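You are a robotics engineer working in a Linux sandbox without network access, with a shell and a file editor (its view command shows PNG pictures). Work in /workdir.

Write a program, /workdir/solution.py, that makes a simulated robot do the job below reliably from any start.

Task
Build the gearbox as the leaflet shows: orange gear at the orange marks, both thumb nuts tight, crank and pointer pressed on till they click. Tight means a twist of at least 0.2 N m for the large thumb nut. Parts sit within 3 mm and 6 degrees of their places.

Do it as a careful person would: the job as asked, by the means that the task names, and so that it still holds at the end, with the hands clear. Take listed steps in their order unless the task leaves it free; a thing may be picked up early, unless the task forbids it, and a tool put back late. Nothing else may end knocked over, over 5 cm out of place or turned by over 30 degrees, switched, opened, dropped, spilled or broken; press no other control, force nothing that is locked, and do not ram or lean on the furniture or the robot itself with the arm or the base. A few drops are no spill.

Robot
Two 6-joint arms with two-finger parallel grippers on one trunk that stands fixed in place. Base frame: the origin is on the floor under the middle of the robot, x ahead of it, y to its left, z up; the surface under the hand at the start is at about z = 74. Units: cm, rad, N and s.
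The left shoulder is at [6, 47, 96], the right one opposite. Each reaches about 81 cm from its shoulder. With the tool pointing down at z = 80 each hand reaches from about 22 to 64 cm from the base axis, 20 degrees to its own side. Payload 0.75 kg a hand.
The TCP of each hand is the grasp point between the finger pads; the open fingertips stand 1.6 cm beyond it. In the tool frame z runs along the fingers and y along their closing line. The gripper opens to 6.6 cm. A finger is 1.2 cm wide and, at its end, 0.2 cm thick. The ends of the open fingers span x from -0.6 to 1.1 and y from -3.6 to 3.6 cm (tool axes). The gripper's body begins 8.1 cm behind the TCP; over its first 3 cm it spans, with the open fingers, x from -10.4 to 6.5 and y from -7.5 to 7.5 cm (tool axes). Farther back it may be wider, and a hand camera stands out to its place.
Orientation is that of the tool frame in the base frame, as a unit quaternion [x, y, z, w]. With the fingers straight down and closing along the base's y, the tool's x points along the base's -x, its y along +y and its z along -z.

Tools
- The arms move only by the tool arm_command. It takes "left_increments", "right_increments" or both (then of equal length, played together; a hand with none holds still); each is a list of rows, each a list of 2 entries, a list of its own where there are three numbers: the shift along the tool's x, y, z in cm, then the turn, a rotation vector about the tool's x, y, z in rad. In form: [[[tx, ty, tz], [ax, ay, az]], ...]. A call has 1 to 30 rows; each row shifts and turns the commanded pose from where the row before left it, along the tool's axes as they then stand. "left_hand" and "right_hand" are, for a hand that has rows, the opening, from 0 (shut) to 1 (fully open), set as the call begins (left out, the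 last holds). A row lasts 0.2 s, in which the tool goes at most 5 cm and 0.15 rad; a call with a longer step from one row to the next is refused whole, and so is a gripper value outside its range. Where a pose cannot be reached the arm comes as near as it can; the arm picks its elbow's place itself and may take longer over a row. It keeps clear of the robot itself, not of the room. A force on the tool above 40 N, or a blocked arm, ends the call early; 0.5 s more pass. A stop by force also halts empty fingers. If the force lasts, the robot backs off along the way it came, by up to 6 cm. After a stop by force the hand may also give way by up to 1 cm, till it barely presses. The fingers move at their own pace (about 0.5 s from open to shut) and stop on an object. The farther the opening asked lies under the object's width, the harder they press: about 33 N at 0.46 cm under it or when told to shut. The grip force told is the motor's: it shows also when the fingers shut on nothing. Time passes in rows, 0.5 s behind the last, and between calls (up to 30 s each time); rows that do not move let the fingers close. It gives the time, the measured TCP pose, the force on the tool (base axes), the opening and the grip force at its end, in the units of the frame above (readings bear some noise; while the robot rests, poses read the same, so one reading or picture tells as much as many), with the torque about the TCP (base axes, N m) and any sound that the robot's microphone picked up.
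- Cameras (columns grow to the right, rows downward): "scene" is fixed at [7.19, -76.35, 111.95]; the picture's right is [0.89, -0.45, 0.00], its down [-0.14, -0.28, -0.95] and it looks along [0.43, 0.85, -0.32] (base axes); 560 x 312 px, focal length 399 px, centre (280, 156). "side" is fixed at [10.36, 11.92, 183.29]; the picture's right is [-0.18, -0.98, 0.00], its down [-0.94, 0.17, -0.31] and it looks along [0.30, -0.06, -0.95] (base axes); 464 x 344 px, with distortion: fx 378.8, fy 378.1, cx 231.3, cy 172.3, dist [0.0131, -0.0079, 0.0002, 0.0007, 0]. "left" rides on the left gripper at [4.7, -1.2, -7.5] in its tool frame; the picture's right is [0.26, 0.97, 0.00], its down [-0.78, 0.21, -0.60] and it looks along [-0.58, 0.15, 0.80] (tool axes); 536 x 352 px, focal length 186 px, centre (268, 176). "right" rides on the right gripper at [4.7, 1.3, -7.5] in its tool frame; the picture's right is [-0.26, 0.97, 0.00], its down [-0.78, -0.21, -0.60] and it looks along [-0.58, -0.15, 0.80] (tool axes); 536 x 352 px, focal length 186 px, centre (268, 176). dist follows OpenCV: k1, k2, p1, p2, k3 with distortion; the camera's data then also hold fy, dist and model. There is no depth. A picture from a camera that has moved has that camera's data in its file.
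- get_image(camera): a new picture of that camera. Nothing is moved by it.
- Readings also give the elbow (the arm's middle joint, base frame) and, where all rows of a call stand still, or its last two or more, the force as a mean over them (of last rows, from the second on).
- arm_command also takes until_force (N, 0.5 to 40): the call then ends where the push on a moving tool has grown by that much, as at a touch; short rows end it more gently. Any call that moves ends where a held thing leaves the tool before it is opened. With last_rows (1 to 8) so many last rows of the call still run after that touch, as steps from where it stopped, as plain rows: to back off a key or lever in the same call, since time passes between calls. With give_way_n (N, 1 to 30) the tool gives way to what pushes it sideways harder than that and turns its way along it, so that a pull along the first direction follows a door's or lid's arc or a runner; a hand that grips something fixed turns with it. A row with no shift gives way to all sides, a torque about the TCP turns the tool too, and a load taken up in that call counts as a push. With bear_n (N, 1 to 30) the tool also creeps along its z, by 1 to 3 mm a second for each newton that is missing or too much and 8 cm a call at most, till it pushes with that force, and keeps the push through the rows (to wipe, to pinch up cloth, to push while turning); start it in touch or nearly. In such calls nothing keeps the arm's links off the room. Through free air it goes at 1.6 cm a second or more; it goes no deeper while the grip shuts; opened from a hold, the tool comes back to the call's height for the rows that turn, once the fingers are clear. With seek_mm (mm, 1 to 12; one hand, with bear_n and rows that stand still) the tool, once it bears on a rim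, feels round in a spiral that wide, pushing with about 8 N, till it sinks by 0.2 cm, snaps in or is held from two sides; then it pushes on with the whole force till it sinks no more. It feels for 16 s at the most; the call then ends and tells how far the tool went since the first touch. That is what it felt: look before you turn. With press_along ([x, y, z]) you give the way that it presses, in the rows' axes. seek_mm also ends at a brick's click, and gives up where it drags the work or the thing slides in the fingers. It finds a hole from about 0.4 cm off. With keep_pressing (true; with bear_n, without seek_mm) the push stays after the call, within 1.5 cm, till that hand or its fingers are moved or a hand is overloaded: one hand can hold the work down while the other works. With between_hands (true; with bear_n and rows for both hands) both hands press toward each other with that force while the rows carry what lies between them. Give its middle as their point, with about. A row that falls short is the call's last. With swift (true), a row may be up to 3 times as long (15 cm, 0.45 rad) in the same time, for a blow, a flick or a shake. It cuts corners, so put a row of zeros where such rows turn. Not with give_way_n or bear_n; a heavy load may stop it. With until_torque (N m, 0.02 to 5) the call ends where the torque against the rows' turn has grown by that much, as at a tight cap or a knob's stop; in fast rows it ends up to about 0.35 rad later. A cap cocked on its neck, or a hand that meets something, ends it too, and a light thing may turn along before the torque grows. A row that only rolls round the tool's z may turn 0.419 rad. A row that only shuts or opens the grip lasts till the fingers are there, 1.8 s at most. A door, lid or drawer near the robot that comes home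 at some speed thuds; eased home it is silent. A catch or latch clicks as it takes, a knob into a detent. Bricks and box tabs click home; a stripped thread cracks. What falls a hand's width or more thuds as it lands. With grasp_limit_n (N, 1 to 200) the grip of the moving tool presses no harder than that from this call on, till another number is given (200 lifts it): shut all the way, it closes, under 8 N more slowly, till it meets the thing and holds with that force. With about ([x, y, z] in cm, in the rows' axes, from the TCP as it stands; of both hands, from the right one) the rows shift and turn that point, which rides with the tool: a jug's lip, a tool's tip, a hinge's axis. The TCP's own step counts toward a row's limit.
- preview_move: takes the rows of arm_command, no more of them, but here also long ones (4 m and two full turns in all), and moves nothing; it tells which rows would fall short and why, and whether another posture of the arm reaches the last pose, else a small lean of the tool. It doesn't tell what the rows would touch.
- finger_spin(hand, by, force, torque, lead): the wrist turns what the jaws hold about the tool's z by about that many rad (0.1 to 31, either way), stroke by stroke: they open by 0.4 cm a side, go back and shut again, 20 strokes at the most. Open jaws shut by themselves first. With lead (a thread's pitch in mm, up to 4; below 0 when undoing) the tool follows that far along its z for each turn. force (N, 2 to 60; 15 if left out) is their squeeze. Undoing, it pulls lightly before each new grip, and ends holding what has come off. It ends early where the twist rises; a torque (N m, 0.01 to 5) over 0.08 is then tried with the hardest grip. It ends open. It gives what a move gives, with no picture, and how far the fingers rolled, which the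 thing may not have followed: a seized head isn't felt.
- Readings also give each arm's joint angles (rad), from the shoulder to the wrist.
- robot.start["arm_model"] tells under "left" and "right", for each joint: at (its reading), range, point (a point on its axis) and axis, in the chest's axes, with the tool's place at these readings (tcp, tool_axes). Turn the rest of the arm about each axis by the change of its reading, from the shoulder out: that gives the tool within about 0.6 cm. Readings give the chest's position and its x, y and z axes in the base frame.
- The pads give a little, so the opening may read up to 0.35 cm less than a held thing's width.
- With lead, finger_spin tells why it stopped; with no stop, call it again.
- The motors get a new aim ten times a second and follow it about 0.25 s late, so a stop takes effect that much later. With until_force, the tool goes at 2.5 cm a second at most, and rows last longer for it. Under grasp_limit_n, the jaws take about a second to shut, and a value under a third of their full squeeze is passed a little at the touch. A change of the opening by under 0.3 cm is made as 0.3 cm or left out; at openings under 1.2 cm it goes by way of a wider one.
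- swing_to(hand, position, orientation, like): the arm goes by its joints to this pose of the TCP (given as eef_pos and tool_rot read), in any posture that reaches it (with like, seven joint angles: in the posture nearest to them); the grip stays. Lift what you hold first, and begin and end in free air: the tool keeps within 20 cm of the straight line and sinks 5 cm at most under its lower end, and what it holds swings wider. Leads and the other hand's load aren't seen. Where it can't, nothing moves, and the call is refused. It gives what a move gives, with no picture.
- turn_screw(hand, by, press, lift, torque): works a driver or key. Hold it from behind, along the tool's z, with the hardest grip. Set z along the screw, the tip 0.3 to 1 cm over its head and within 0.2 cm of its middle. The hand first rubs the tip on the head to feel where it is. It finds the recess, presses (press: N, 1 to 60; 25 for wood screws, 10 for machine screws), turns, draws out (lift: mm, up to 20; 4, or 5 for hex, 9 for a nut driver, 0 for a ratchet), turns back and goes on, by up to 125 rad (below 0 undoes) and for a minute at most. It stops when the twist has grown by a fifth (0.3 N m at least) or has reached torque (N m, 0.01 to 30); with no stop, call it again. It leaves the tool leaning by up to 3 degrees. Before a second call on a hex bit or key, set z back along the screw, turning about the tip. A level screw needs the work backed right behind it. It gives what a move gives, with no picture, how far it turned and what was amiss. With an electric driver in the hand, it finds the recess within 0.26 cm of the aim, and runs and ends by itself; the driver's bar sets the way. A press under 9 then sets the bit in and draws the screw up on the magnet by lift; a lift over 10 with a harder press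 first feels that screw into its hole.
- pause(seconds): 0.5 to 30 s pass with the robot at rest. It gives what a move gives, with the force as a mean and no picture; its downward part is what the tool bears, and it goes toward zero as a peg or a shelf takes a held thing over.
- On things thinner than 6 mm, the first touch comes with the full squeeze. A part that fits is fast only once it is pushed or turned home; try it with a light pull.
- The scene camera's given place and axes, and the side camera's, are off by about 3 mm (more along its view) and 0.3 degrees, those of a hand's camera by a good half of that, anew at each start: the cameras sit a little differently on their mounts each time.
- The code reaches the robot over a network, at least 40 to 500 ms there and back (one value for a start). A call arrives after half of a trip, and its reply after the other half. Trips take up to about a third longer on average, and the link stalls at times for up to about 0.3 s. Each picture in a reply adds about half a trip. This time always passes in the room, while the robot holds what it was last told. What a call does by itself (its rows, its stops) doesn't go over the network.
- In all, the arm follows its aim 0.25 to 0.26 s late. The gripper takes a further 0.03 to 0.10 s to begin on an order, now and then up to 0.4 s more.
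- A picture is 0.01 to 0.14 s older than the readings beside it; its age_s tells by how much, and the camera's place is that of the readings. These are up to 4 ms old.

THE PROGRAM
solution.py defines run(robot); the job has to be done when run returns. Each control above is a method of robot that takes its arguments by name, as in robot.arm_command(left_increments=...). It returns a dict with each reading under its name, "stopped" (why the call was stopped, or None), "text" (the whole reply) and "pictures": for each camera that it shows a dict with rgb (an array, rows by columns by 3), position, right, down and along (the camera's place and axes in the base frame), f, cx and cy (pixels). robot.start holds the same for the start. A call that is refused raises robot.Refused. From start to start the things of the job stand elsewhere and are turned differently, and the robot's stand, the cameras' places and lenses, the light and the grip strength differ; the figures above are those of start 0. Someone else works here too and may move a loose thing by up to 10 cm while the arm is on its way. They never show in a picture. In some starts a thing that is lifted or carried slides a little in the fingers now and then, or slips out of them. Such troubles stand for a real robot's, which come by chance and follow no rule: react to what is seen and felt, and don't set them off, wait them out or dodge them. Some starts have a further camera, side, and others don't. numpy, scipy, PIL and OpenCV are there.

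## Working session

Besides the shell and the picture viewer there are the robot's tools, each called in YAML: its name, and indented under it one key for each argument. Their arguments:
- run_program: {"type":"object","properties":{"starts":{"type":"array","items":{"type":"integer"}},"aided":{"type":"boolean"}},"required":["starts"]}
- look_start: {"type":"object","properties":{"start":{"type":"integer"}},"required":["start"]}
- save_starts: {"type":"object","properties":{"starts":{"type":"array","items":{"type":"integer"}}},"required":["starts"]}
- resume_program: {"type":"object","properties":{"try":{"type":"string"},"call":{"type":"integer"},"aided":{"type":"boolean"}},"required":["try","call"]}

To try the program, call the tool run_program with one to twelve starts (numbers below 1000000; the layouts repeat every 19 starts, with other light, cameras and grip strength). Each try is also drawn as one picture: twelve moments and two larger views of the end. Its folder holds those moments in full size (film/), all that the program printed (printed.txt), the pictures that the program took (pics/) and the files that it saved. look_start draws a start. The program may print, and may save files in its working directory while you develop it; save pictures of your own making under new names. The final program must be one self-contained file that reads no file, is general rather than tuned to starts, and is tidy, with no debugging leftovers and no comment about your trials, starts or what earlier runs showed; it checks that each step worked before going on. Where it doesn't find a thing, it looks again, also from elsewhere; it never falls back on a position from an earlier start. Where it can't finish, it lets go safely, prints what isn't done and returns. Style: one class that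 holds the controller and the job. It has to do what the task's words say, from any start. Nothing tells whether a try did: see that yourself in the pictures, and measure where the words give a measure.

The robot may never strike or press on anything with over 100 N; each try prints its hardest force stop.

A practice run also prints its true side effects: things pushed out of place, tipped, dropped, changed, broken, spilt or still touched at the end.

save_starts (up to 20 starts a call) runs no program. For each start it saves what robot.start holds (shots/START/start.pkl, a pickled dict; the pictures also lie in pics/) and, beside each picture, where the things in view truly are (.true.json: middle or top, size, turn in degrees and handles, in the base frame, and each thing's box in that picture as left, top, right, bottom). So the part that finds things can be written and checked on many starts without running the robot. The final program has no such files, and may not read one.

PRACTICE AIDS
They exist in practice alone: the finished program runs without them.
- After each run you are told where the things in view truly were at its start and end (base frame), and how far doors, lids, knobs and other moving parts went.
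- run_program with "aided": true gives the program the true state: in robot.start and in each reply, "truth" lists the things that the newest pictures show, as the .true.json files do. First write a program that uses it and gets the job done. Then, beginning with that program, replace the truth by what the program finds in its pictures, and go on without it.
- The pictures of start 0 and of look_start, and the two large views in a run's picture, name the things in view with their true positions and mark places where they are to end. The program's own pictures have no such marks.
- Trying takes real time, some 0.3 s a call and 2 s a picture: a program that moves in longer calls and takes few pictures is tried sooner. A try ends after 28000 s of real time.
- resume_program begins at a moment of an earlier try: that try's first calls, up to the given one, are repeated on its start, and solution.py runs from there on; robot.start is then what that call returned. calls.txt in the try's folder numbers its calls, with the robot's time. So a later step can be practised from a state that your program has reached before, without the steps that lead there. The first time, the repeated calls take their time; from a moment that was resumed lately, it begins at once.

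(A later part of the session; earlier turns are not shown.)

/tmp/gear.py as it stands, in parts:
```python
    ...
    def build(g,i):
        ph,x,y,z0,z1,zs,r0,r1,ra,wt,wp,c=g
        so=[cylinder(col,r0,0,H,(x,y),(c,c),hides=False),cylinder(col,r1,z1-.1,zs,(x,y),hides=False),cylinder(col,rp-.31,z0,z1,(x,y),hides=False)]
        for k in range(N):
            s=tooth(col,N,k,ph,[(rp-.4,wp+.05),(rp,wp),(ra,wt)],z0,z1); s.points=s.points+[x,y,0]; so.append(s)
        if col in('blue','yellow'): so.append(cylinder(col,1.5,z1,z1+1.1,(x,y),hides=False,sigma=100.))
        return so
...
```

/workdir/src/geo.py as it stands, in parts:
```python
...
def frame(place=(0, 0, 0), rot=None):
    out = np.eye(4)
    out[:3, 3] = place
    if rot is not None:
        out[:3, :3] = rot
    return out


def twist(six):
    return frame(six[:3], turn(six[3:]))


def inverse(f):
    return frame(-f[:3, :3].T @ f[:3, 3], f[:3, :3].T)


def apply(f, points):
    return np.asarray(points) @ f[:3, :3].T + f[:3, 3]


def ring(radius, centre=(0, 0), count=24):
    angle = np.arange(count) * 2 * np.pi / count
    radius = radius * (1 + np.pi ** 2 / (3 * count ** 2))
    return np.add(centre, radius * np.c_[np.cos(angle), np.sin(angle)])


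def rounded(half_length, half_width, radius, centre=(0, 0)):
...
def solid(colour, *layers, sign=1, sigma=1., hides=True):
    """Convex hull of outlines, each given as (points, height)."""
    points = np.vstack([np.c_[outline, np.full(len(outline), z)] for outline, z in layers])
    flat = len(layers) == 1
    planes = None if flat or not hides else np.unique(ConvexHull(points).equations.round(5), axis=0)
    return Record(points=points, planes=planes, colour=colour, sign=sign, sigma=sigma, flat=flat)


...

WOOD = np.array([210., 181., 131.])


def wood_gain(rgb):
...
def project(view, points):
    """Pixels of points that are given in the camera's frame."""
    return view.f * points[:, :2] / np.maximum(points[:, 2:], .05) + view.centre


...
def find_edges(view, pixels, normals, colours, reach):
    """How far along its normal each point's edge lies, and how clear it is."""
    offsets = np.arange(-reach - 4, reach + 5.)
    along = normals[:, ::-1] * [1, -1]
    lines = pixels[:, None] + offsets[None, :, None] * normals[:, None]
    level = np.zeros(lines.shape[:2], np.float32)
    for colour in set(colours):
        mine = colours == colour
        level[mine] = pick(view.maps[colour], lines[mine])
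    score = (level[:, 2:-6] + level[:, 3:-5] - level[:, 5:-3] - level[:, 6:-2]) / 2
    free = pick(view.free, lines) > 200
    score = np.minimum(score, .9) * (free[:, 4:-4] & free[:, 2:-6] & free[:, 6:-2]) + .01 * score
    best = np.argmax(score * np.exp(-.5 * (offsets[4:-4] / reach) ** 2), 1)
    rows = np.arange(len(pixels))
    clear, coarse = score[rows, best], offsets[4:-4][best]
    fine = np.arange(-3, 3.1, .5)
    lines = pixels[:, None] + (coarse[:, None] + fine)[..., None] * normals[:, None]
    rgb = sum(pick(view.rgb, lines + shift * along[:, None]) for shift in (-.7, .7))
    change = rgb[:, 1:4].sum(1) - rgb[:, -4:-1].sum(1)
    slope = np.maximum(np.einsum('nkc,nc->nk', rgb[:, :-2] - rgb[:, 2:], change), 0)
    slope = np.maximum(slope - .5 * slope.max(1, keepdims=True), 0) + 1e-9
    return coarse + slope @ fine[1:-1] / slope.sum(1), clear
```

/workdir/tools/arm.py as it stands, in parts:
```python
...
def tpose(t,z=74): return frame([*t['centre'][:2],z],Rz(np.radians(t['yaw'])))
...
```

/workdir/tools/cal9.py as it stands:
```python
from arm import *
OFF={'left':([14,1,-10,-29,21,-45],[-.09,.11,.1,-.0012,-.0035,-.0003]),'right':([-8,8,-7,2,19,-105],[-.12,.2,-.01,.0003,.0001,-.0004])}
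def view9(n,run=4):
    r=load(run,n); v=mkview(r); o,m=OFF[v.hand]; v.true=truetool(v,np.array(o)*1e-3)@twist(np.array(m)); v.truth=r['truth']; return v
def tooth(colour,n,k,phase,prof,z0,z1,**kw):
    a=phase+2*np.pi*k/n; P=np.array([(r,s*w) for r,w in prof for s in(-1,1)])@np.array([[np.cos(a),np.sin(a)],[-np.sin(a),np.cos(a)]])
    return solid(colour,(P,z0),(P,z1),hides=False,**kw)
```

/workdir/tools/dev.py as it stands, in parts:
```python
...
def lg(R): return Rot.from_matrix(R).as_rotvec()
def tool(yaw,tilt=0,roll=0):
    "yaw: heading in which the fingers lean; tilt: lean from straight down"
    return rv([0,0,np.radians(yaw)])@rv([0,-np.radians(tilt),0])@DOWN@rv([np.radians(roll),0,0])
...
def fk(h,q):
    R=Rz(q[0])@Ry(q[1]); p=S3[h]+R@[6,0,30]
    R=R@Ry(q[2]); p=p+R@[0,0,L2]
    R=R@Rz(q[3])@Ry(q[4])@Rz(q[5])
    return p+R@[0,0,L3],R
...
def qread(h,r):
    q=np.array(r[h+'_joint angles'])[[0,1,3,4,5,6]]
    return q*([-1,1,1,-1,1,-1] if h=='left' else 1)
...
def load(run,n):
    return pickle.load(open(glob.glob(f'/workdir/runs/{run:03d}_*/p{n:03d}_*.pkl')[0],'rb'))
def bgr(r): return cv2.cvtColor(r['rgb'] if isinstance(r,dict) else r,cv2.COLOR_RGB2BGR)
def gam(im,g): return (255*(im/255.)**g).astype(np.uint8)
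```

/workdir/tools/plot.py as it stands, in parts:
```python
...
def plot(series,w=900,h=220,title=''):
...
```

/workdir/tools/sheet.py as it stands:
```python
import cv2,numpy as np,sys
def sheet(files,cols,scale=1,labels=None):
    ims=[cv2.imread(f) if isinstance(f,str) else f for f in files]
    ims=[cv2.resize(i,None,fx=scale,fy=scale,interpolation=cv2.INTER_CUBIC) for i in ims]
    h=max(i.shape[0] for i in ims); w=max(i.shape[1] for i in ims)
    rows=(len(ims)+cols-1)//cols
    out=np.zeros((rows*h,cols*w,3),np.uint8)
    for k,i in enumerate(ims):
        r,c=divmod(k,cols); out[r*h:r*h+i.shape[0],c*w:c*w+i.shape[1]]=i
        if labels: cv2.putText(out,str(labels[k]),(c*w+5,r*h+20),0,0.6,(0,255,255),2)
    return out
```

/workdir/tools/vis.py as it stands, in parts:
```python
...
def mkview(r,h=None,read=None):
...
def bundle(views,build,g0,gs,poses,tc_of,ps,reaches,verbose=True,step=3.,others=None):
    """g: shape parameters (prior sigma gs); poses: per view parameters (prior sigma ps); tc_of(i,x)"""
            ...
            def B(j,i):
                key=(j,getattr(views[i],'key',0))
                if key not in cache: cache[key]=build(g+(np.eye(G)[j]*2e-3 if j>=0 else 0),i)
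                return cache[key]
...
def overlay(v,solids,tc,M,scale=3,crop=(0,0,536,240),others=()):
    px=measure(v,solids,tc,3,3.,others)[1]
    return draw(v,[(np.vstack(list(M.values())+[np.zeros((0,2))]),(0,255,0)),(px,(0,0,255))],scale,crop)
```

View /workdir/view/a.png

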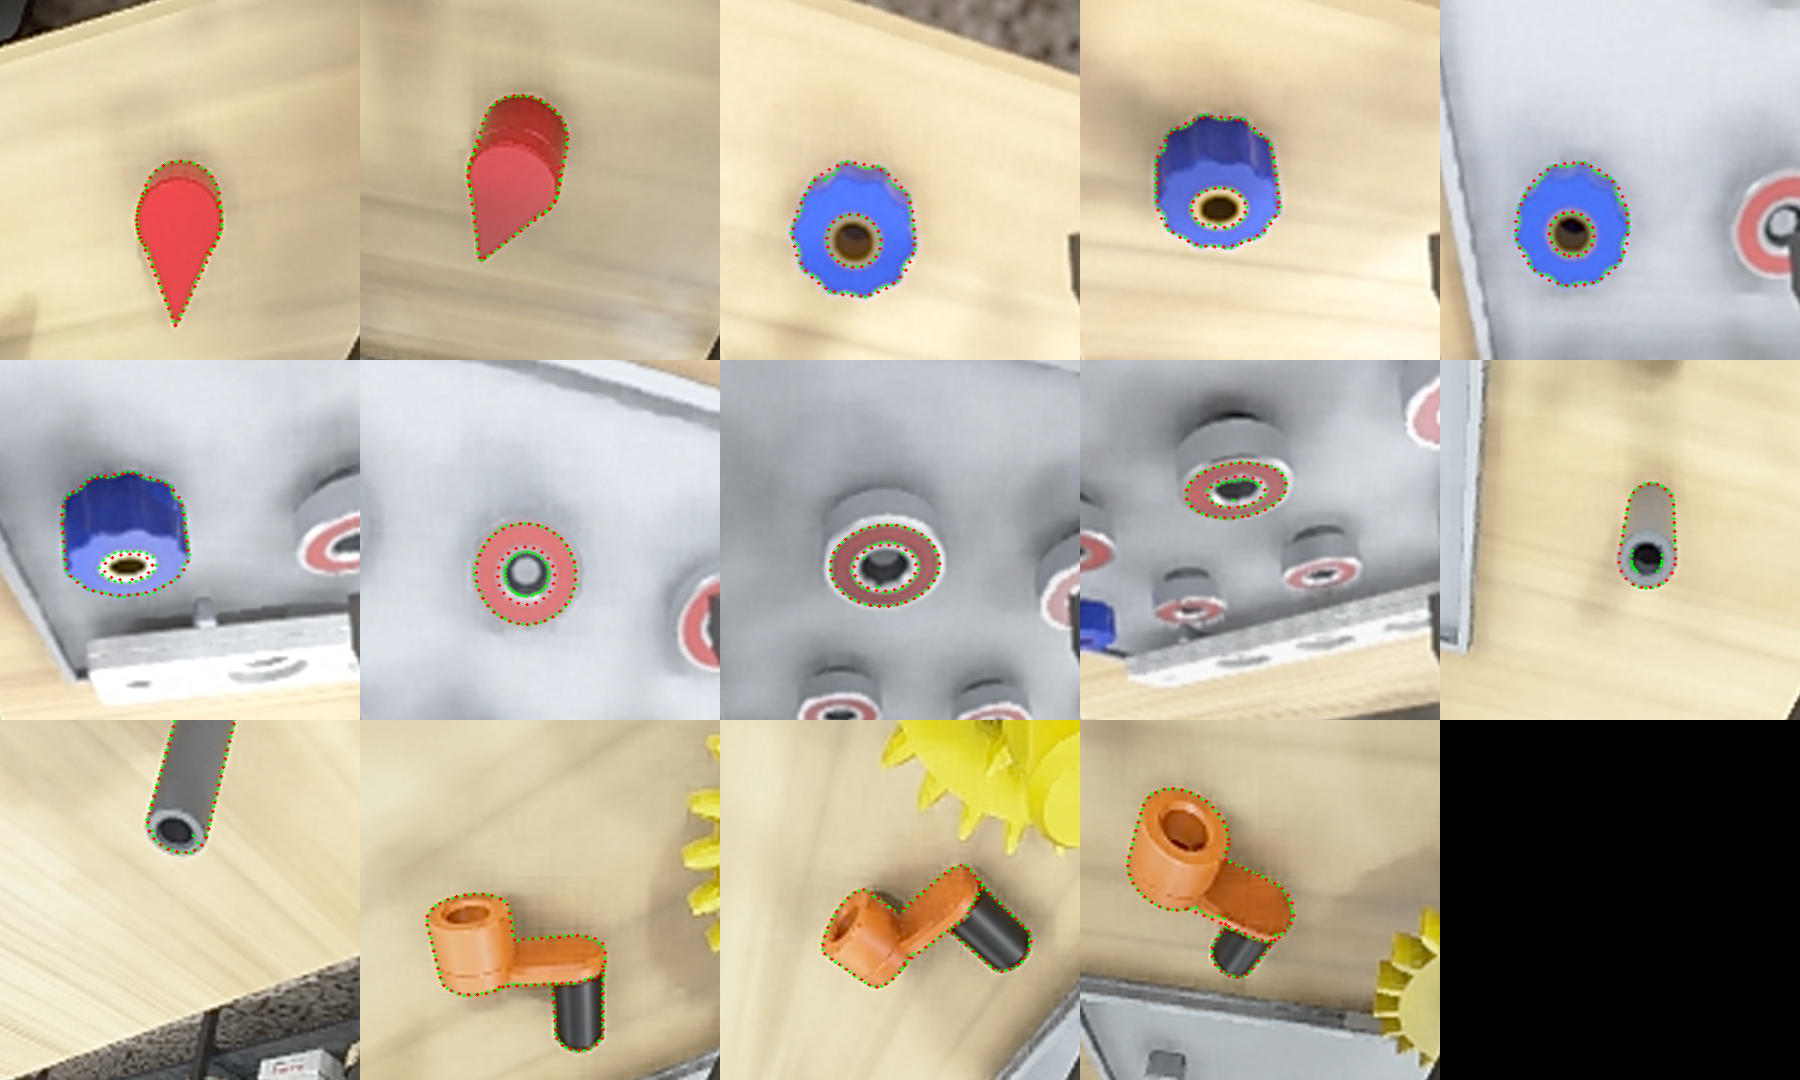

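```bash
cd /workdir; python - <<'E'
import re
s=open('src/geo.py').read()
s=s.replace("""    slope = np.maximum(np.einsum('nkc,nc->nk', rgb[:, :-2] - rgb[:, 2:], change), 0)
""","""    change[colours == 'seal'] = np.outer(np.sign(change @ REDNESS), REDNESS)[colours == 'seal']
    slope = np.maximum(np.einsum('nkc,nc->nk', rgb[:, :-2] - rgb[:, 2:], change), 0)
""")
s=s.replace("WOOD = np.array([210., 181., 131.])\n","WOOD = np.array([210., 181., 131.])\nREDNESS = np.array([1, -.5, -.5])\n")
open('src/geo.py','w').write(s)
E
cat > /tmp/br.py <<'E'
import sys; sys.path.insert(0,'tools')
from cal9 import *
ims=[]
def run(name,ns,build,g0,gs,T,reach=(8,6,4,3,3),crop=(208,40,328,160)):
    V=[view9(n) for n in ns]; tc=lambda i,x: inverse(V[i].true@twist(x)@V[i].mount)@T
    g,X,M,R,sd=bundle(V,build,g0,gs,[np.zeros(6)]*len(V),tc,[.06]*3+[.004]*3,reach,verbose=False,step=2)
    print(name,g,'\n     ',sd[:len(g)],[np.median(np.abs(r)).round(2).item() for r in R])
    ims.extend(overlay(V[i],build(g,i),tc(i,X[i]),M[i],4,crop) for i in range(len(V))); return g
def moved(so,T):
    for s in so: s.points=apply(T,s.points); s.planes=None if s.planes is None else np.unique(ConvexHull(s.points).equations.round(5),axis=0)
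    return so
t=[t for t in view9(33).truth if 'bridge' in t['name']][0]; print(t)
def br(g,i):
    L,W,r,rp,rh,zh,rs,a=g[3:]
    so=[solid('white',(rounded(L,W,r),1))]+[solid('white',(ring(rp,(x,0)),1),sign=-1) for x in(-6,-2,2,6)]+[solid('white',(ring(rh,(x,0)),zh),sign=-1) for x in(-6,-2,2,6)]+[solid('white',(ring(rs,(x,0)),1),sign=-1) for x in(-a,a)]
    return moved(so,frame([g[0],g[1],0],Rz(g[2])))
run('bridge',(33,34,35),br,[0,0,0,11.6,1.8,.4,1.42,.8,.6,.5,10.2],[.1,.1,.02,.1,.1,.1,.1,.2,.2,.2,.1],tpose(t,75.3),(5,4,3,2,2),(60,30,476,140))
cv2.imwrite('view/a.png',sheet(ims,1))
E
time python /tmp/br.py
```

```text
{'name': 'bearing bridge', 'centre': [55.6, -33.4, 75.8], 'size': [23.2, 3.6, 1.0], 'yaw': -92.0, 'tilt': 0, 'foot_top_z': [75.3, 76.3]}
bridge [ 0.216 -0.132  0.007 11.637  1.819  0.432  1.325  0.794  0.533  0.427 10.174] 
      [0.035 0.037 0.002 0.015 0.005 0.033 0.005 0.006 0.01  0.01  0.017] [0.35, 0.25, 0.26]
real	0m1.027s
user	0m1.168s
sys	0m0.056s
```

View /workdir/view/a.png

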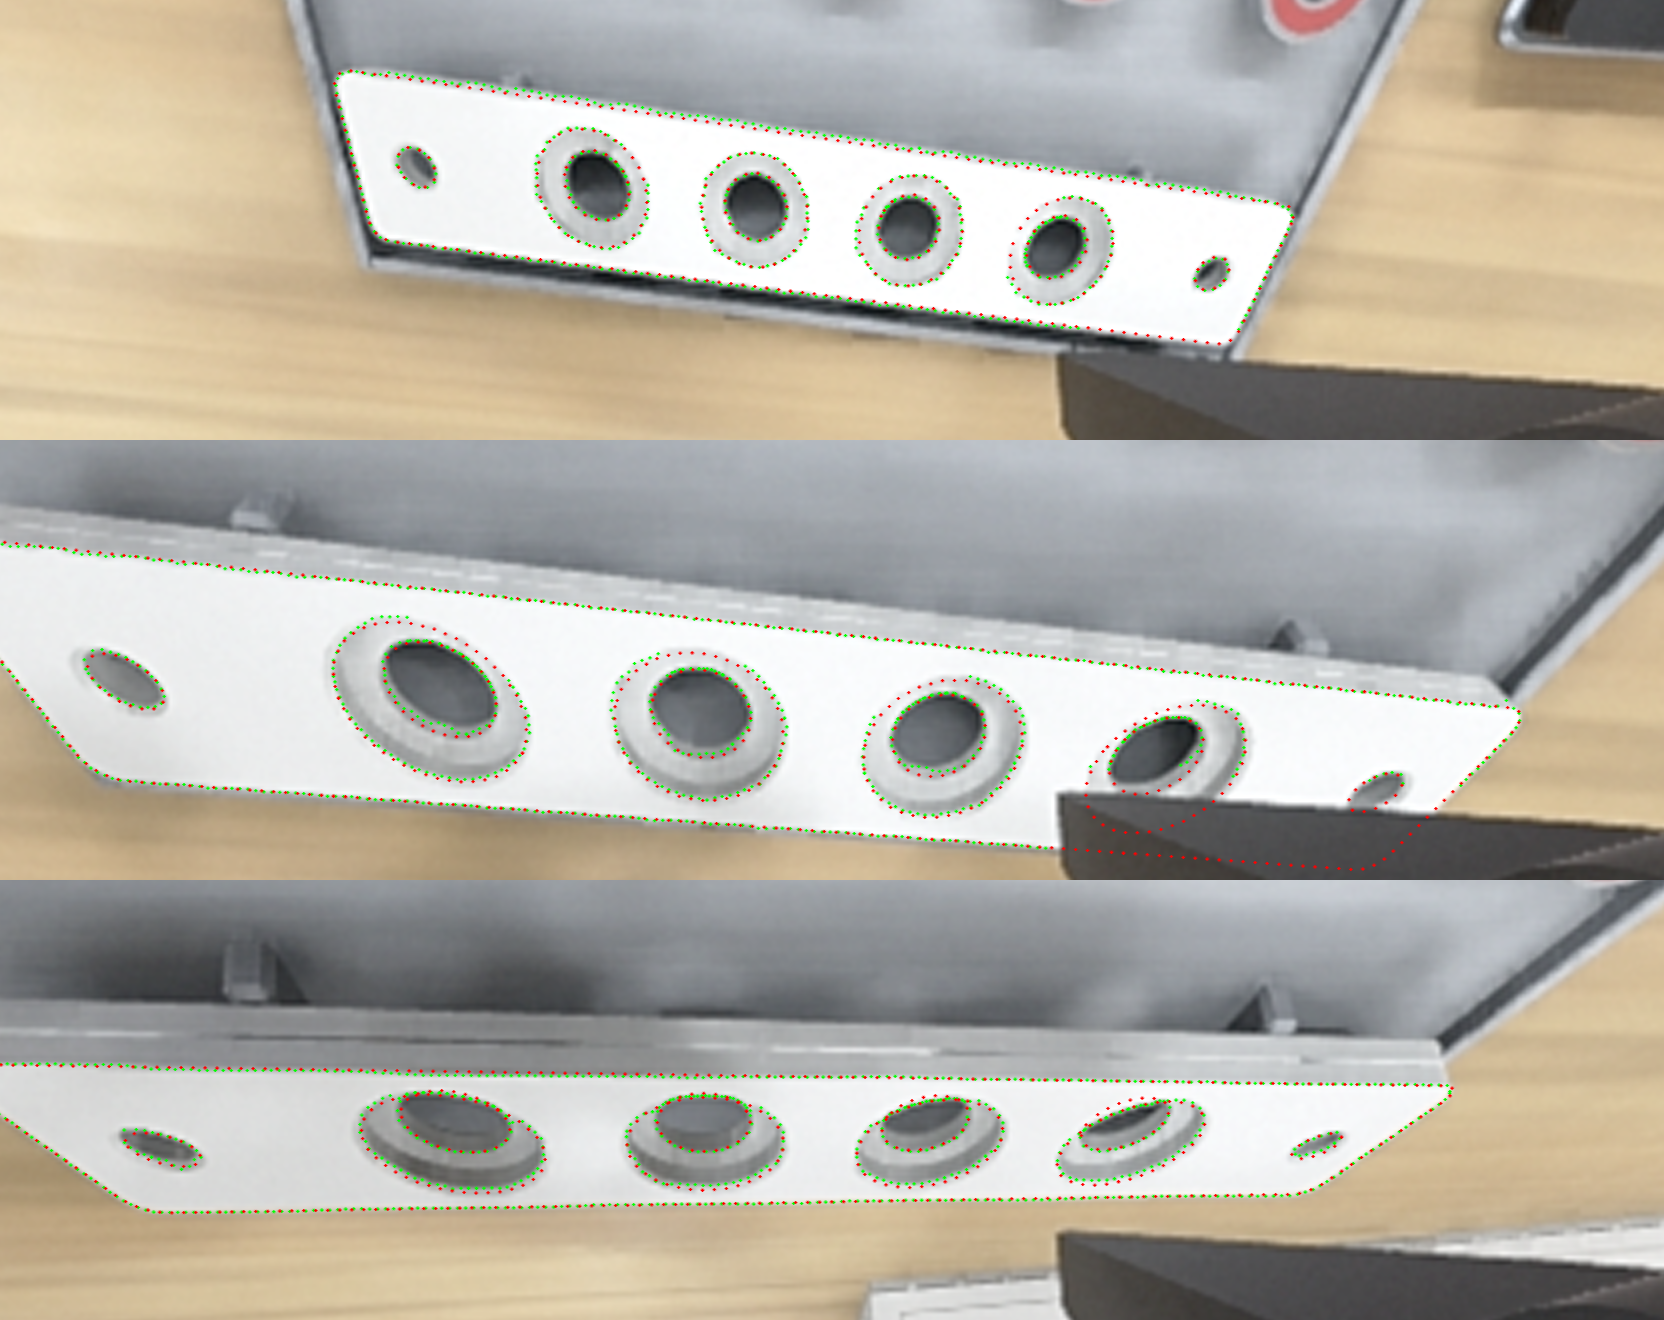

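```bash
cd /workdir; cat > /tmp/v.py <<'E'
import sys; sys.path.insert(0,'tools')
from vis import *
ims=[]
for n in range(36,44):
    r=load(4,n); print(n,r['cam'],r['read'][r['cam']+'_opening']); ims.append(gam(bgr(r),.5)[60:260,140:400])
cv2.imwrite('view/a.png',sheet(ims,4,1.8))
E
python /tmp/v.py
```

```text
36 right 6.6
37 right 5.3
38 right 4.01
39 right 2.58
40 right 2.01
41 right 1.29
42 right 0.61
43 right 0.0
```

View /workdir/view/a.png

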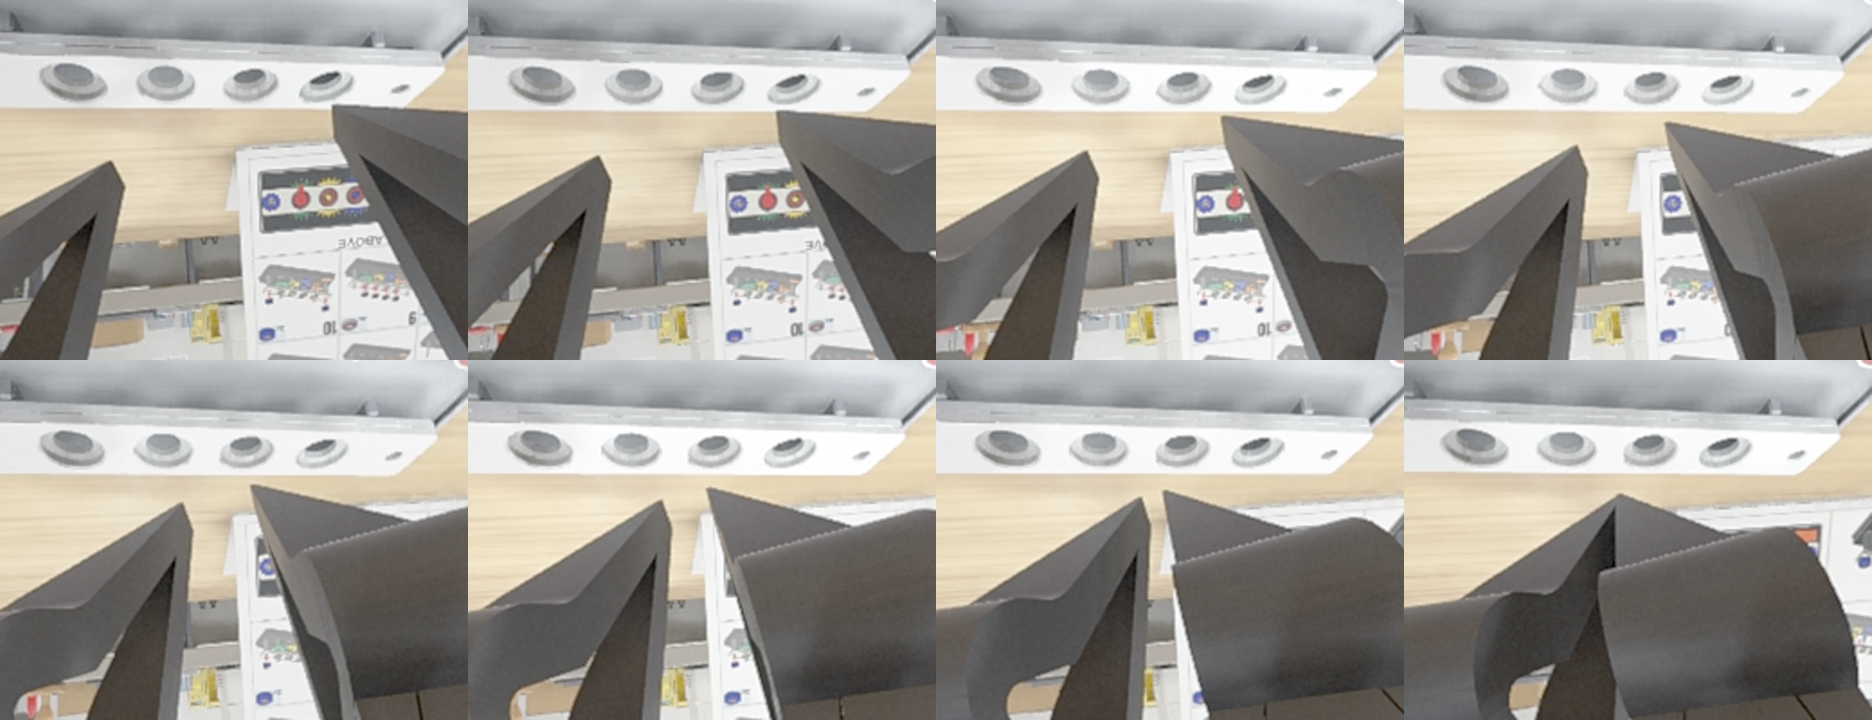

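```bash
cd /workdir; cat > /tmp/fing.py <<'E'
import sys; sys.path.insert(0,'tools')
from vis import *
V=[]
for s in range(19):
    st=pickle.load(open(f'shots/{s}/start.pkl','rb'))
    for h in('left','right'): V.append(mkview(st['pictures'][h],h,st))
for n in (36,37,38,39,40,41): V.append(mkview(load(4,n)))
for v in V[38:]: v.mount=V[19].mount
for v in V:
    v.free[:]=0; v.key=v.opening
    for s in(-1,1):
        c=project(v,apply(inverse(v.mount),np.array([[.4,s*v.opening/2,1.5]])))[0]; cv2.circle(v.free,tuple(c.astype(int)),55 if v.opening>3 else 35,255,-1)
    v.maps={'dark':v.maps['dark']}; v.rgb=v.rgb.astype(np.float32)
def build(g,i):
    xa,xb,z,t,xo,yo,xf,yi,yb,mx,my,mz=g; out=[]
    for s in(-1,1):
        P=np.array([(xa,yi,z),(xb,yi,z),(xa,t,z),(xb,t,z),(xo,yb,-4.5),(xo,yo,-4.5),(xf,yb,-4.5),(xf,yo,-4.5)],float); P[:,1]=s*(P[:,1]+V[i].opening/2)
        if i>=38 or i==19: P-=[mx,my,mz]
        out.append(Record(points=P,planes=None,colour='dark',sign=1,sigma=1.,flat=False))
    return out
tc=lambda i,x: inverse(twist(np.r_[x*(i<38 and i!=19),0,0,0])@V[i].mount)
for gs in ([.5,.5,.3,.1,.5,.5,.5,.1,.3,.15,.15,.2],[.5,.5,.3,.1,.5,.5,.5,0,.3,.15,.15,.2]):
    g,X,M,R,sd=bundle(V,build,[.9,-.1,1.55,.2,2.4,1.8,-1.,0,0,0,0,0],gs,[np.zeros(3)]*len(V),tc,[.15]*3,[14,10,6,4,3,3],verbose=False)
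    print(g,sd[:12],sep='\n'); print([np.median(np.abs(r)).round(2).item() for r in R[-10:]])
    X=np.array(X); print(X[:38:2].mean(0),X[1:38:2].mean(0),X[:38].std(0))
for s in (9,0,3,12): print(s,X[2*s],X[2*s+1])
mt=np.array([v.mount[:3,3] for v in V[:38]]); print(mt[::2].mean(0),mt[1::2].mean(0),mt[::2].std(0),(mt+X[:38])[::2].std(0))
cv2.imwrite('view/a.png',sheet([overlay(V[i],build(g,i),tc(i,X[i]),M[i],3,(170,100,370,210)) for i in (0,7,38,40,41,43)],3))
E
python /tmp/fing.py
```

```text
[ 0.851 -0.122  1.606  0.181  2.122  2.729 -2.203 -0.006  0.534 -0.133  0.169  0.207]
[0.02  0.024 0.043 0.027 0.033 0.102 0.047 0.013 0.021 0.018 0.01  0.045]
[0.26, 0.13, 0.1, 0.26, 2.45, 0.09, 0.1, 0.14, 0.08, 0.19]
[ 0.002  0.044 -0.099] [ 0.004 -0.01   0.082] [0.149 0.129 0.21 ]
[ 0.843 -0.132  1.623  0.188  2.121  2.728 -2.221  0.     0.543 -0.129  0.174  0.193]
[0.013 0.014 0.025 0.025 0.033 0.105 0.043 0.    0.018 0.016 0.007 0.04 ]
[0.25, 0.15, 0.1, 0.27, 2.44, 0.1, 0.08, 0.13, 0.08, 0.13]
[ 0.001  0.042 -0.099] [ 0.004 -0.009  0.081] [0.148 0.129 0.207]
9 [-0.172  0.095  0.101] [0. 0. 0.]
0 [ 0.028  0.01  -0.117] [ 0.078 -0.074 -0.346]
3 [-0.054 -0.084  0.084] [-0.186 -0.066  0.255]
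12 [ 0.157  0.038 -0.009] [-0.035  0.108 -0.084]
[ 4.736 -1.25  -7.434] [ 4.735  1.262 -7.603] [0.071 0.053 0.033] [0.124 0.12  0.143]
```

View /workdir/view/a.png

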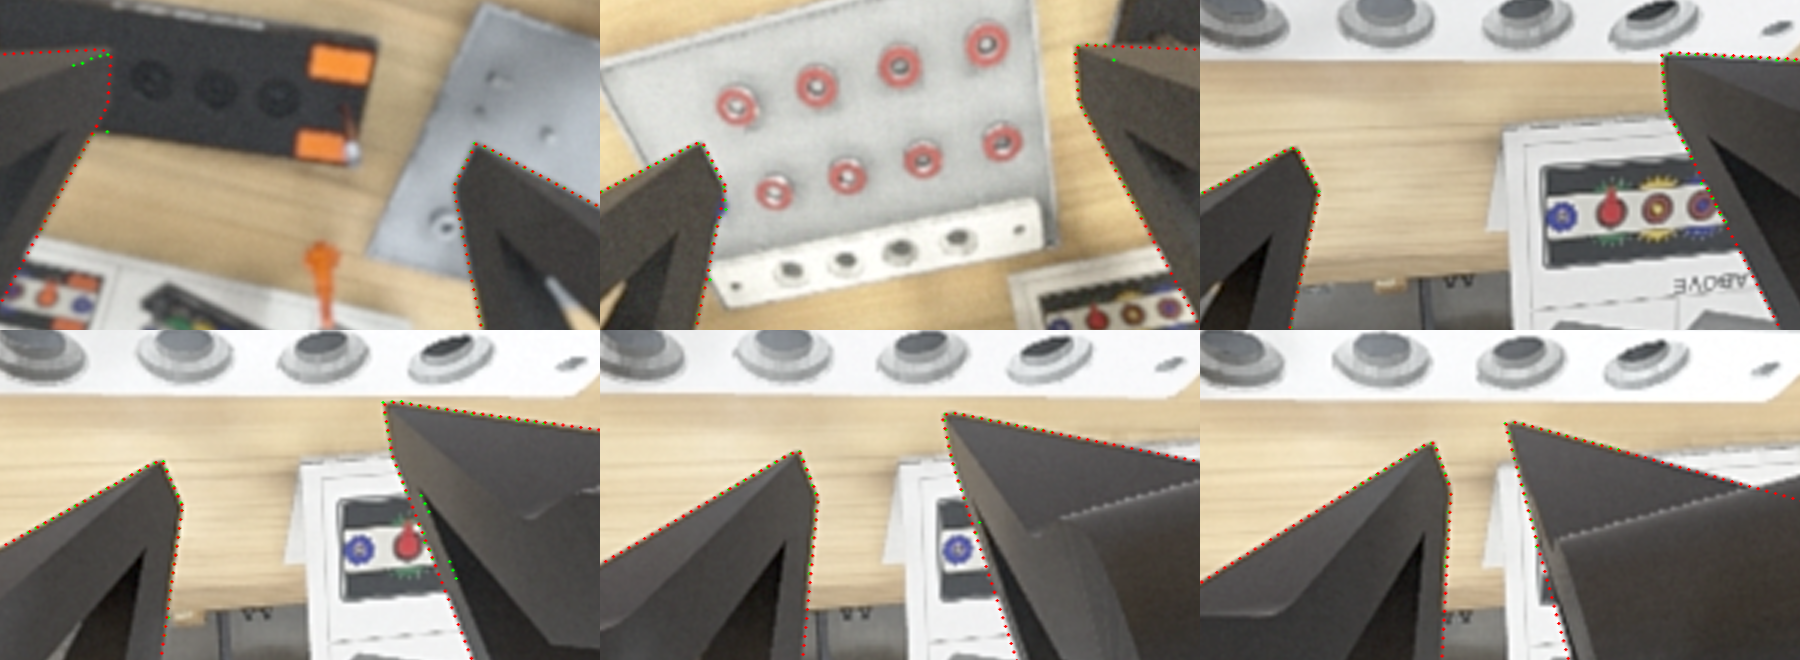

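```bash
cd /workdir; df -h . | tail -1; cat tools/plot.py | head -20; cat > /tmp/v.py <<'E'
import sys; sys.path.insert(0,'tools')
from vis import *
np.set_printoptions(precision=5)
recs=[pickle.load(open(f,'rb')) for f in sorted(glob.glob(f'runs/006_start9/p0*'))]
r=recs[0]; print({k:v for k,v in r.items() if k not in('rgb','truth','cmd')})
for r in recs[:5]+recs[15:18]:
    v=mkview(r); print(v.hand,v.mount[:3,3],lg(v.mount[:3,:3]),v.tool[:3,3]-fk(v.hand,v.q)[0],lg(v.tool[:3,:3]@fk(v.hand,v.q)[1].T))
st=pickle.load(open('shots/9/start.pkl','rb')); print(st['arm_model']['left'])
L=pickle.load(open('runs/005_start9/log.pkl','rb')); print(type(L),len(L),L[0])
E
python /tmp/v.py; tail -30 runs/006_start9/printed.txt | cut -c1-200
```

```text
/dev/vda        252G  1.7G   80G   3% /
import cv2,numpy as np
COL=[(255,0,0),(0,150,0),(0,0,255),(200,150,0),(200,0,200),(0,150,200),(0,0,0)]
def plot(series,w=900,h=220,title=''):
    im=np.full((h,w,3),255,np.uint8)
    X=np.concatenate([np.asarray(s[0],float) for s in series]); Y=np.concatenate([np.asarray(s[1],float) for s in series])
    x0,x1,y0,y1=X.min(),X.max()+1e-9,Y.min(),Y.max()+1e-9
    f=lambda x,y:(int(50+(x-x0)/(x1-x0)*(w-60)),int(h-15-(y-y0)/(y1-y0)*(h-30)))
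    for y in np.linspace(y0,y1,5):
        cv2.line(im,f(x0,y),f(x1,y),(225,225,225)); cv2.putText(im,f'{y:.3g}',(0,f(x0,y)[1]),0,.35,(0,0,0))
    for x in np.linspace(x0,x1,6): cv2.putText(im,f'{x:.3g}',(f(x,y0)[0]-10,h-2),0,.35,(0,0,0))
    for k,s in enumerate(series):
        P=[f(x,y) for x,y in zip(s[0],s[1])]
        if len(s)<3: cv2.polylines(im,[np.array(P)],False,COL[k%7],1,cv2.LINE_AA)
        for p in P: cv2.circle(im,p,2,COL[k%7],-1)
    cv2.putText(im,title,(60,12),0,.45,(0,0,0)); return im
{'position': array([43.76, 17.85, 92.8 ]), 'right': array([ 0.9758,  0.1791, -0.1252]), 'down': array([ 0.1824, -0.3528,  0.9178]), 'along': array([ 0.1202, -0.9185, -0.3769]), 'f': 185.8, 'cx': 268.0, 'cy': 176.0, 'age_s': 0.105, 'cam': 'left', 'tag': 'base', 'read': {'stopped': None, 'time': 5.5, 'left_eef_pos': [44.81, 9.77, 89.03], 'left_tool_rot': [0.694, 0.666, -0.194, 0.193], 'left_wrist_force': [3.7, -1.3, -0.4], 'left_mean force': [3.46, -2.12, -1.09], 'left_torque': [0.06, 0.01, 0.0], 'left_opening': 6.6, 'left_grasp_force': 0.2, 'left_joint angles': [0.6, 0.527, 0.0, 1.489, 0.6, 0.895, -1.342], 'left_elbow': [22.71, 35.59, 118.92], 'right_eef_pos': [30.04, -40.13, 102.53], 'right_tool_rot': [-0.083, 0.997, -0.001, -0.008], 'right_wrist_force': [2.7, 0.3, 1.3], 'right_mean force': [1.89, 0.5, 1.01], 'right_torque': [-0.04, 0.02, 0.0], 'right_opening': 6.6, 'right_grasp_force': 0.2, 'right_joint angles': [0.278, -0.34, 0.0, 2.039, 0.0, 1.463, 0.112], 'right_elbow': [1.71, -48.2, 126.3], 'chest position': [-0.02, 0.01, 96.0], 'chest axes': [[1.0, 0.0, 0.0], [0.0, 1.0, 0.0], [0.0, 0.0, 1.0]]}}
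left [ 4.83987 -1.32424 -7.44472] [-0.54363 -0.41932  1.26534] [-0.036    0.02137  0.04811] [-0.00053  0.00153  0.00149]
left [ 4.76525 -1.35182 -7.44634] [-0.54346 -0.41813  1.26494] [-0.02682  0.02234  0.03754] [-0.00155  0.00128  0.0007 ]
left [ 4.82338 -1.18316 -7.45459] [-0.54069 -0.41913  1.26672] [ 0.00134 -0.01074  0.04959] [ 0.00064 -0.00283  0.00241]
left [ 4.82996 -1.22912 -7.43188] [-0.54317 -0.41999  1.26432] [-0.02276  0.03719 -0.00597] [ 0.00183  0.00045 -0.00064]
left [ 4.85437 -1.23588 -7.45618] [-0.54283 -0.41775  1.26629] [0.0027  0.03453 0.06885] [-0.00195 -0.00142  0.00104]
right [ 4.74859  1.30371 -7.61202] [-0.44836 -0.58285  1.75947] [-0.05265 -0.01748  0.00943] [-0.00058  0.00012 -0.00086]
right [ 4.74118  1.2807  -7.65746] [-0.44771 -0.58432  1.75987] [-0.03155 -0.01009 -0.00845] [ 0.00119  0.00061 -0.00009]
right [ 4.6594   1.31743 -7.61342] [-0.44689 -0.58466  1.76067] [-0.01743 -0.00766  0.01727] [0.00082 0.00152 0.00057]
{'at': [0.98698, 0.68277, 0.0, 0.78767, 0.00017, 1.69576, 0.98122], 'range': [[-3.05433, 3.05433], [-1.81514, 1.22173], [0.0, 0.0], [0.03491, 3.10669], [-3.05433, 3.05433], [-1.8326, 2.19911], [-3.05433, 3.05433]], 'point': [[6.0, 47.0, -4.8], [6.0, 47.0, 0.0], [6.0, 47.0, 0.0], [18.98, 27.35, 19.52], [29.95, 10.75, 21.52], [35.44, 2.45, 22.52], [35.29, 2.66, 12.05]], 'axis': [[0.0, 0.0, -1.0], [0.8343, 0.5513, 0.0], [0.0, 0.0, 0.0], [0.8343, 0.5513, 0.0], [-0.5485, 0.8301, -0.1001], [0.8343, 0.5513, -0.0002], [0.0138, -0.0205, 0.9997]], 'slides': [False, False, False, False, False, False, False], 'tcp': [35.17, 2.86, 2.55], 'tool_axes': [[-0.9999, 0.0047, 0.0131], [0.005, 0.9998, 0.0204], [-0.013, 0.0205, -0.9997]]}
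<class 'list'> 219 ('z', 2.6, array([-0.75909,  0.50198,  1.34198,  0.     ,  1.03583,  0.     ]), {'stopped': None, 'text': "time: 2.6\nleft_eef_pos: [44.71, 10.14, 90.09]\nleft_tool_rot: [0.367, 0.923, -0.041, 0.103]\nleft_wrist_force: [3.4, -3.9, -0.7]\nleft_mean force: [3.16, -3.49, -0.34]\nleft_torque: [-0.01, 0.03, 0.02]\nleft_opening: 6.6\nleft_grasp_force: 0.1\nleft_joint angles: [0.761, 0.539, 0.0, 1.34, -0.002, 1.042, 0.003]\nleft_elbow: [20.81, 32.9, 118.72]\nright_eef_pos: [43.48, -39.75, 106.43]\nright_tool_rot: [0.004, 1.0, -0.003, -0.01]\nright_wrist_force: [0.6, 0.3, 0.3]\nright_mean force: [0.79, -0.18, 0.62]\nright_torque: [0.02, 0.01, 0.03]\nright_opening: 6.6\nright_grasp_force: 0.1\nright_joint angles: [0.192, 0.091, 0.0, 1.445, -0.002, 1.63, 0.199]\nright_elbow: [14.49, -45.3, 125.29]\nleft joints allow a turn about the tool's z of: [2.967, -2.967]\nchest position: [-0.02, 0.01, 96.0]\nchest axes: [[1.0, 0.0, 0.0], [0.0, 1.0, 0.0], [0.0, 0.0, 1.0]]", 'time': 2.6, 'left_eef_pos': [44.71, 10.14, 90.09], 'left_tool_rot': [0.367, 0.923, -0.041, 0.103], 'left_wrist_force': [3.4, -3.9, -0.7], 'left_mean force': [3.16, -3.49, -0.34], 'left_torque': [-0.01, 0.03, 0.02], 'left_opening': 6.6, 'left_grasp_force': 0.1, 'left_joint angles': [0.761, 0.539, 0.0, 1.34, -0.002, 1.042, 0.003], 'left_elbow': [20.81, 32.9, 118.72], 'right_eef_pos': [43.48, -39.75, 106.43], 'right_tool_rot': [0.004, 1.0, -0.003, -0.01], 'right_wrist_force': [0.6, 0.3, 0.3], 'right_mean force': [0.79, -0.18, 0.62], 'right_torque': [0.02, 0.01, 0.03], 'right_opening': 6.6, 'right_grasp_force': 0.1, 'right_joint angles': [0.192, 0.091, 0.0, 1.445, -0.002, 1.63, 0.199], 'right_elbow': [14.49, -45.3, 125.29], "left joints allow a turn about the tool's z of": [2.967, -2.967], 'chest position':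 [-0.02, 0.01, 96.0], 'chest axes': [[1.0, 0.0, 0.0], [0.0, 1.0, 0.0], [0.0, 0.0, 1.0]], 'pictures': {}})
0 t 113.7 p [ 41.4  -25.8   89.34] err [-0.145 -0.139 -0.361] [-0.132  0.654  0.066] F [1.2, 0.3, 0.1] open 6.6
[0.604, 0.225, 0.0, 1.869, -0.169, 0.92, 0.41]
0 t 114.7 p [ 41.39 -25.81  89.33] err [-0.155 -0.149 -0.372] [-0.132  0.654  0.066] F [-0.4, 0.3, 1.2] open 6.6
[0.604, 0.225, 0.0, 1.869, -0.169, 0.92, 0.41]
0 t 115.6 p [ 41.39 -25.82  89.31] err [-0.155 -0.159 -0.393] [-0.132  0.654  0.066] F [0.3, 0.3, 0.8] open 6.6
[0.604, 0.225, 0.0, 1.869, -0.169, 0.918, 0.41]
0 t 116.6 p [ 41.39 -25.82  89.3 ] err [-0.155 -0.159 -0.404] [-0.132  0.654  0.066] F [0.7, 0.7, 0.2] open 6.6
[0.604, 0.225, 0.0, 1.869, -0.169, 0.918, 0.41]
0 t 117.6 p [ 41.38 -25.83  89.29] err [-0.165 -0.169 -0.415] [-0.132  0.654  0.066] F [0.0, 0.1, 1.2] open 6.6
[0.604, 0.225, 0.0, 1.869, -0.169, 0.918, 0.41]
0 t 118.5 p [ 41.37 -25.83  89.27] err [-0.175 -0.169 -0.436] [-0.261  0.751  0.051] F [0.6, 0.0, 1.7] open 6.6
[0.604, 0.225, 0.0, 1.871, -0.169, 0.918, 0.41]
3 t 120.1 p [ 41.36 -25.83  89.24] err [-0.185 -0.169 -0.467] [-0.261  0.751  0.051] F [0.8, -0.1, -0.2] open 6.6
[0.604, 0.225, 0.0, 1.871, -0.169, 0.918, 0.41]
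3 t 121.7 p [ 41.35 -25.84  89.23] err [-0.195 -0.179 -0.478] [-0.261  0.751  0.051] F [0.2, -0.1, 1.1] open 6.6
[0.604, 0.225, 0.0, 1.871, -0.169, 0.918, 0.41]
3 t 123.2 p [ 41.34 -25.84  89.21] err [-0.205 -0.179 -0.499] [-0.261  0.751  0.051] F [0.0, -0.6, 1.4] open 6.6
[0.606, 0.225, 0.0, 1.871, -0.169, 0.918, 0.41]
3 t 124.8 p [ 41.33 -25.85  89.2 ] err [-0.215 -0.189 -0.51 ] [-0.261  0.751  0.051] F [0.4, -0.5, 0.6] open 6.6
[0.606, 0.225, 0.0, 1.871, -0.169, 0.918, 0.41]
3 t 126.3 p [ 41.33 -25.86  89.18] err [-0.215 -0.199 -0.531] [-0.277  0.864  0.048] F [-0.1, -0.1, 0.0] open 6.6
[0.606, 0.227, 0.0, 1.871, -0.171, 0.918, 0.41]
3 t 127.9 p [ 41.33 -25.86  89.17] err [-0.215 -0.199 -0.542] [-0.277  0.864  0.048] F [-0.5, -0.1, 2.1] open 6.6
[0.606, 0.227, 0.0, 1.873, -0.171, 0.918, 0.41]
real 1798502417.8336384 1798502494.4954705
```

```bash
cd /workdir; cat > /tmp/v.py <<'E'
import sys; sys.path.insert(0,'tools')
from vis import *
from plot import *
np.set_printoptions(precision=4)
for s in (9,0):
  recs=[pickle.load(open(f,'rb')) for f in sorted(glob.glob(f'runs/006_start{s}/p0*'))]
  V=[mkview(r) for r in recs]
  for W in (V[:14],V[14:]):
    A=np.array([np.r_[v.mount[:3,3],lg(v.mount[:3,:3])] for v in W]); B=[inverse(frame(*fk(v.hand,v.q)))@v.cam for v in W]; B=np.array([np.r_[b[:3,3],lg(b[:3,:3])] for b in B])
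    C=[inverse(frame(*fk(v.hand,v.q)))@v.tool for v in W]; C=np.array([np.r_[b[:3,3],lg(b[:3,:3])] for b in C])
    D=np.array([v.cam[:3,3]-v.tool[:3,3]-v.tool[:3,:3]@A[:,:3].mean(0) for v in W])
    print(A.mean(0),A.std(0),'\n',B.mean(0),B.std(0),'\n',C.mean(0),C.std(0),'\n  D',D.std(0))
L=pickle.load(open('runs/005_start9/log.pkl','rb'))
t=np.array([l[1] for l in L]); qc=np.array([l[2] for l in L]); q=np.array([qread('left',l[3]) for l in L])
print([(l[0],round(l[1])) for i,l in enumerate(L) if i==0 or l[0]!=L[i-1][0]])
cv2.imwrite('view/a.png',np.vstack([plot([(t,(qc[:,j]-qc[0,j])*1e3),(t,(q[:,j]-qc[0,j])*1e3),(t,(q[:,j]-qc[:,j])*1e3)],1800,230,f'j{j}') for j in (0,1,2,4,5)]))
E
python /tmp/v.py
```

```text
[ 4.8227 -1.266  -7.4458 -0.5433 -0.4191  1.2651] [0.0299 0.0506 0.0134 0.001  0.0008 0.0008] 
 [ 4.8334 -1.2651 -7.497  -0.5439 -0.4194  1.2642] [0.0311 0.0679 0.0259 0.0007 0.0007 0.0008] 
 [ 0.0066  0.0047 -0.0545 -0.     -0.0007 -0.0008] [0.0233 0.0252 0.0224 0.0009 0.0011 0.0012] 
  D [0.0352 0.0379 0.015 ]
[ 4.7149  1.3012 -7.6144 -0.4476 -0.5833  1.7602] [0.0303 0.0273 0.0216 0.0008 0.0009 0.0009] 
 [ 4.7476  1.3076 -7.6457 -0.4484 -0.5837  1.7609] [0.0405 0.0383 0.0273 0.0009 0.001  0.0008] 
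 [ 0.0278  0.0063 -0.0344 -0.0004 -0.0008  0.0007] [0.0258 0.0272 0.0276 0.001  0.0013 0.001 ] 
  D [0.0237 0.0299 0.0172]
[ 4.73   -1.1951 -7.4437 -0.5449 -0.4185  1.2634] [0.0468 0.0188 0.0294 0.0009 0.001  0.0007] 
 [ 4.7533 -1.1863 -7.4937 -0.5452 -0.4185  1.2617] [0.0595 0.042  0.0317 0.0007 0.0008 0.0014] 
 [ 0.0225  0.0145 -0.0514  0.0003 -0.0004 -0.0017] [0.0247 0.0414 0.0271 0.0009 0.0009 0.0012] 
  D [0.0217 0.0412 0.0174]
[ 4.7002  1.2448 -7.5611 -0.4489 -0.582   1.7579] [0.0131 0.0316 0.0173 0.0011 0.0008 0.0007] 
 [ 4.7182  1.2678 -7.6138 -0.4495 -0.5828  1.7586] [0.0329 0.029  0.0262 0.0011 0.0011 0.0011] 
 [ 0.0122  0.0193 -0.0569 -0.0001 -0.0009  0.0009] [0.0356 0.032  0.027  0.0012 0.0013 0.0012] 
  D [0.0186 0.0244 0.0176]
[('z', 3), (0, 6), (1, 40), (2, 75), (3, 110), (4, 145), (5, 180)]
```

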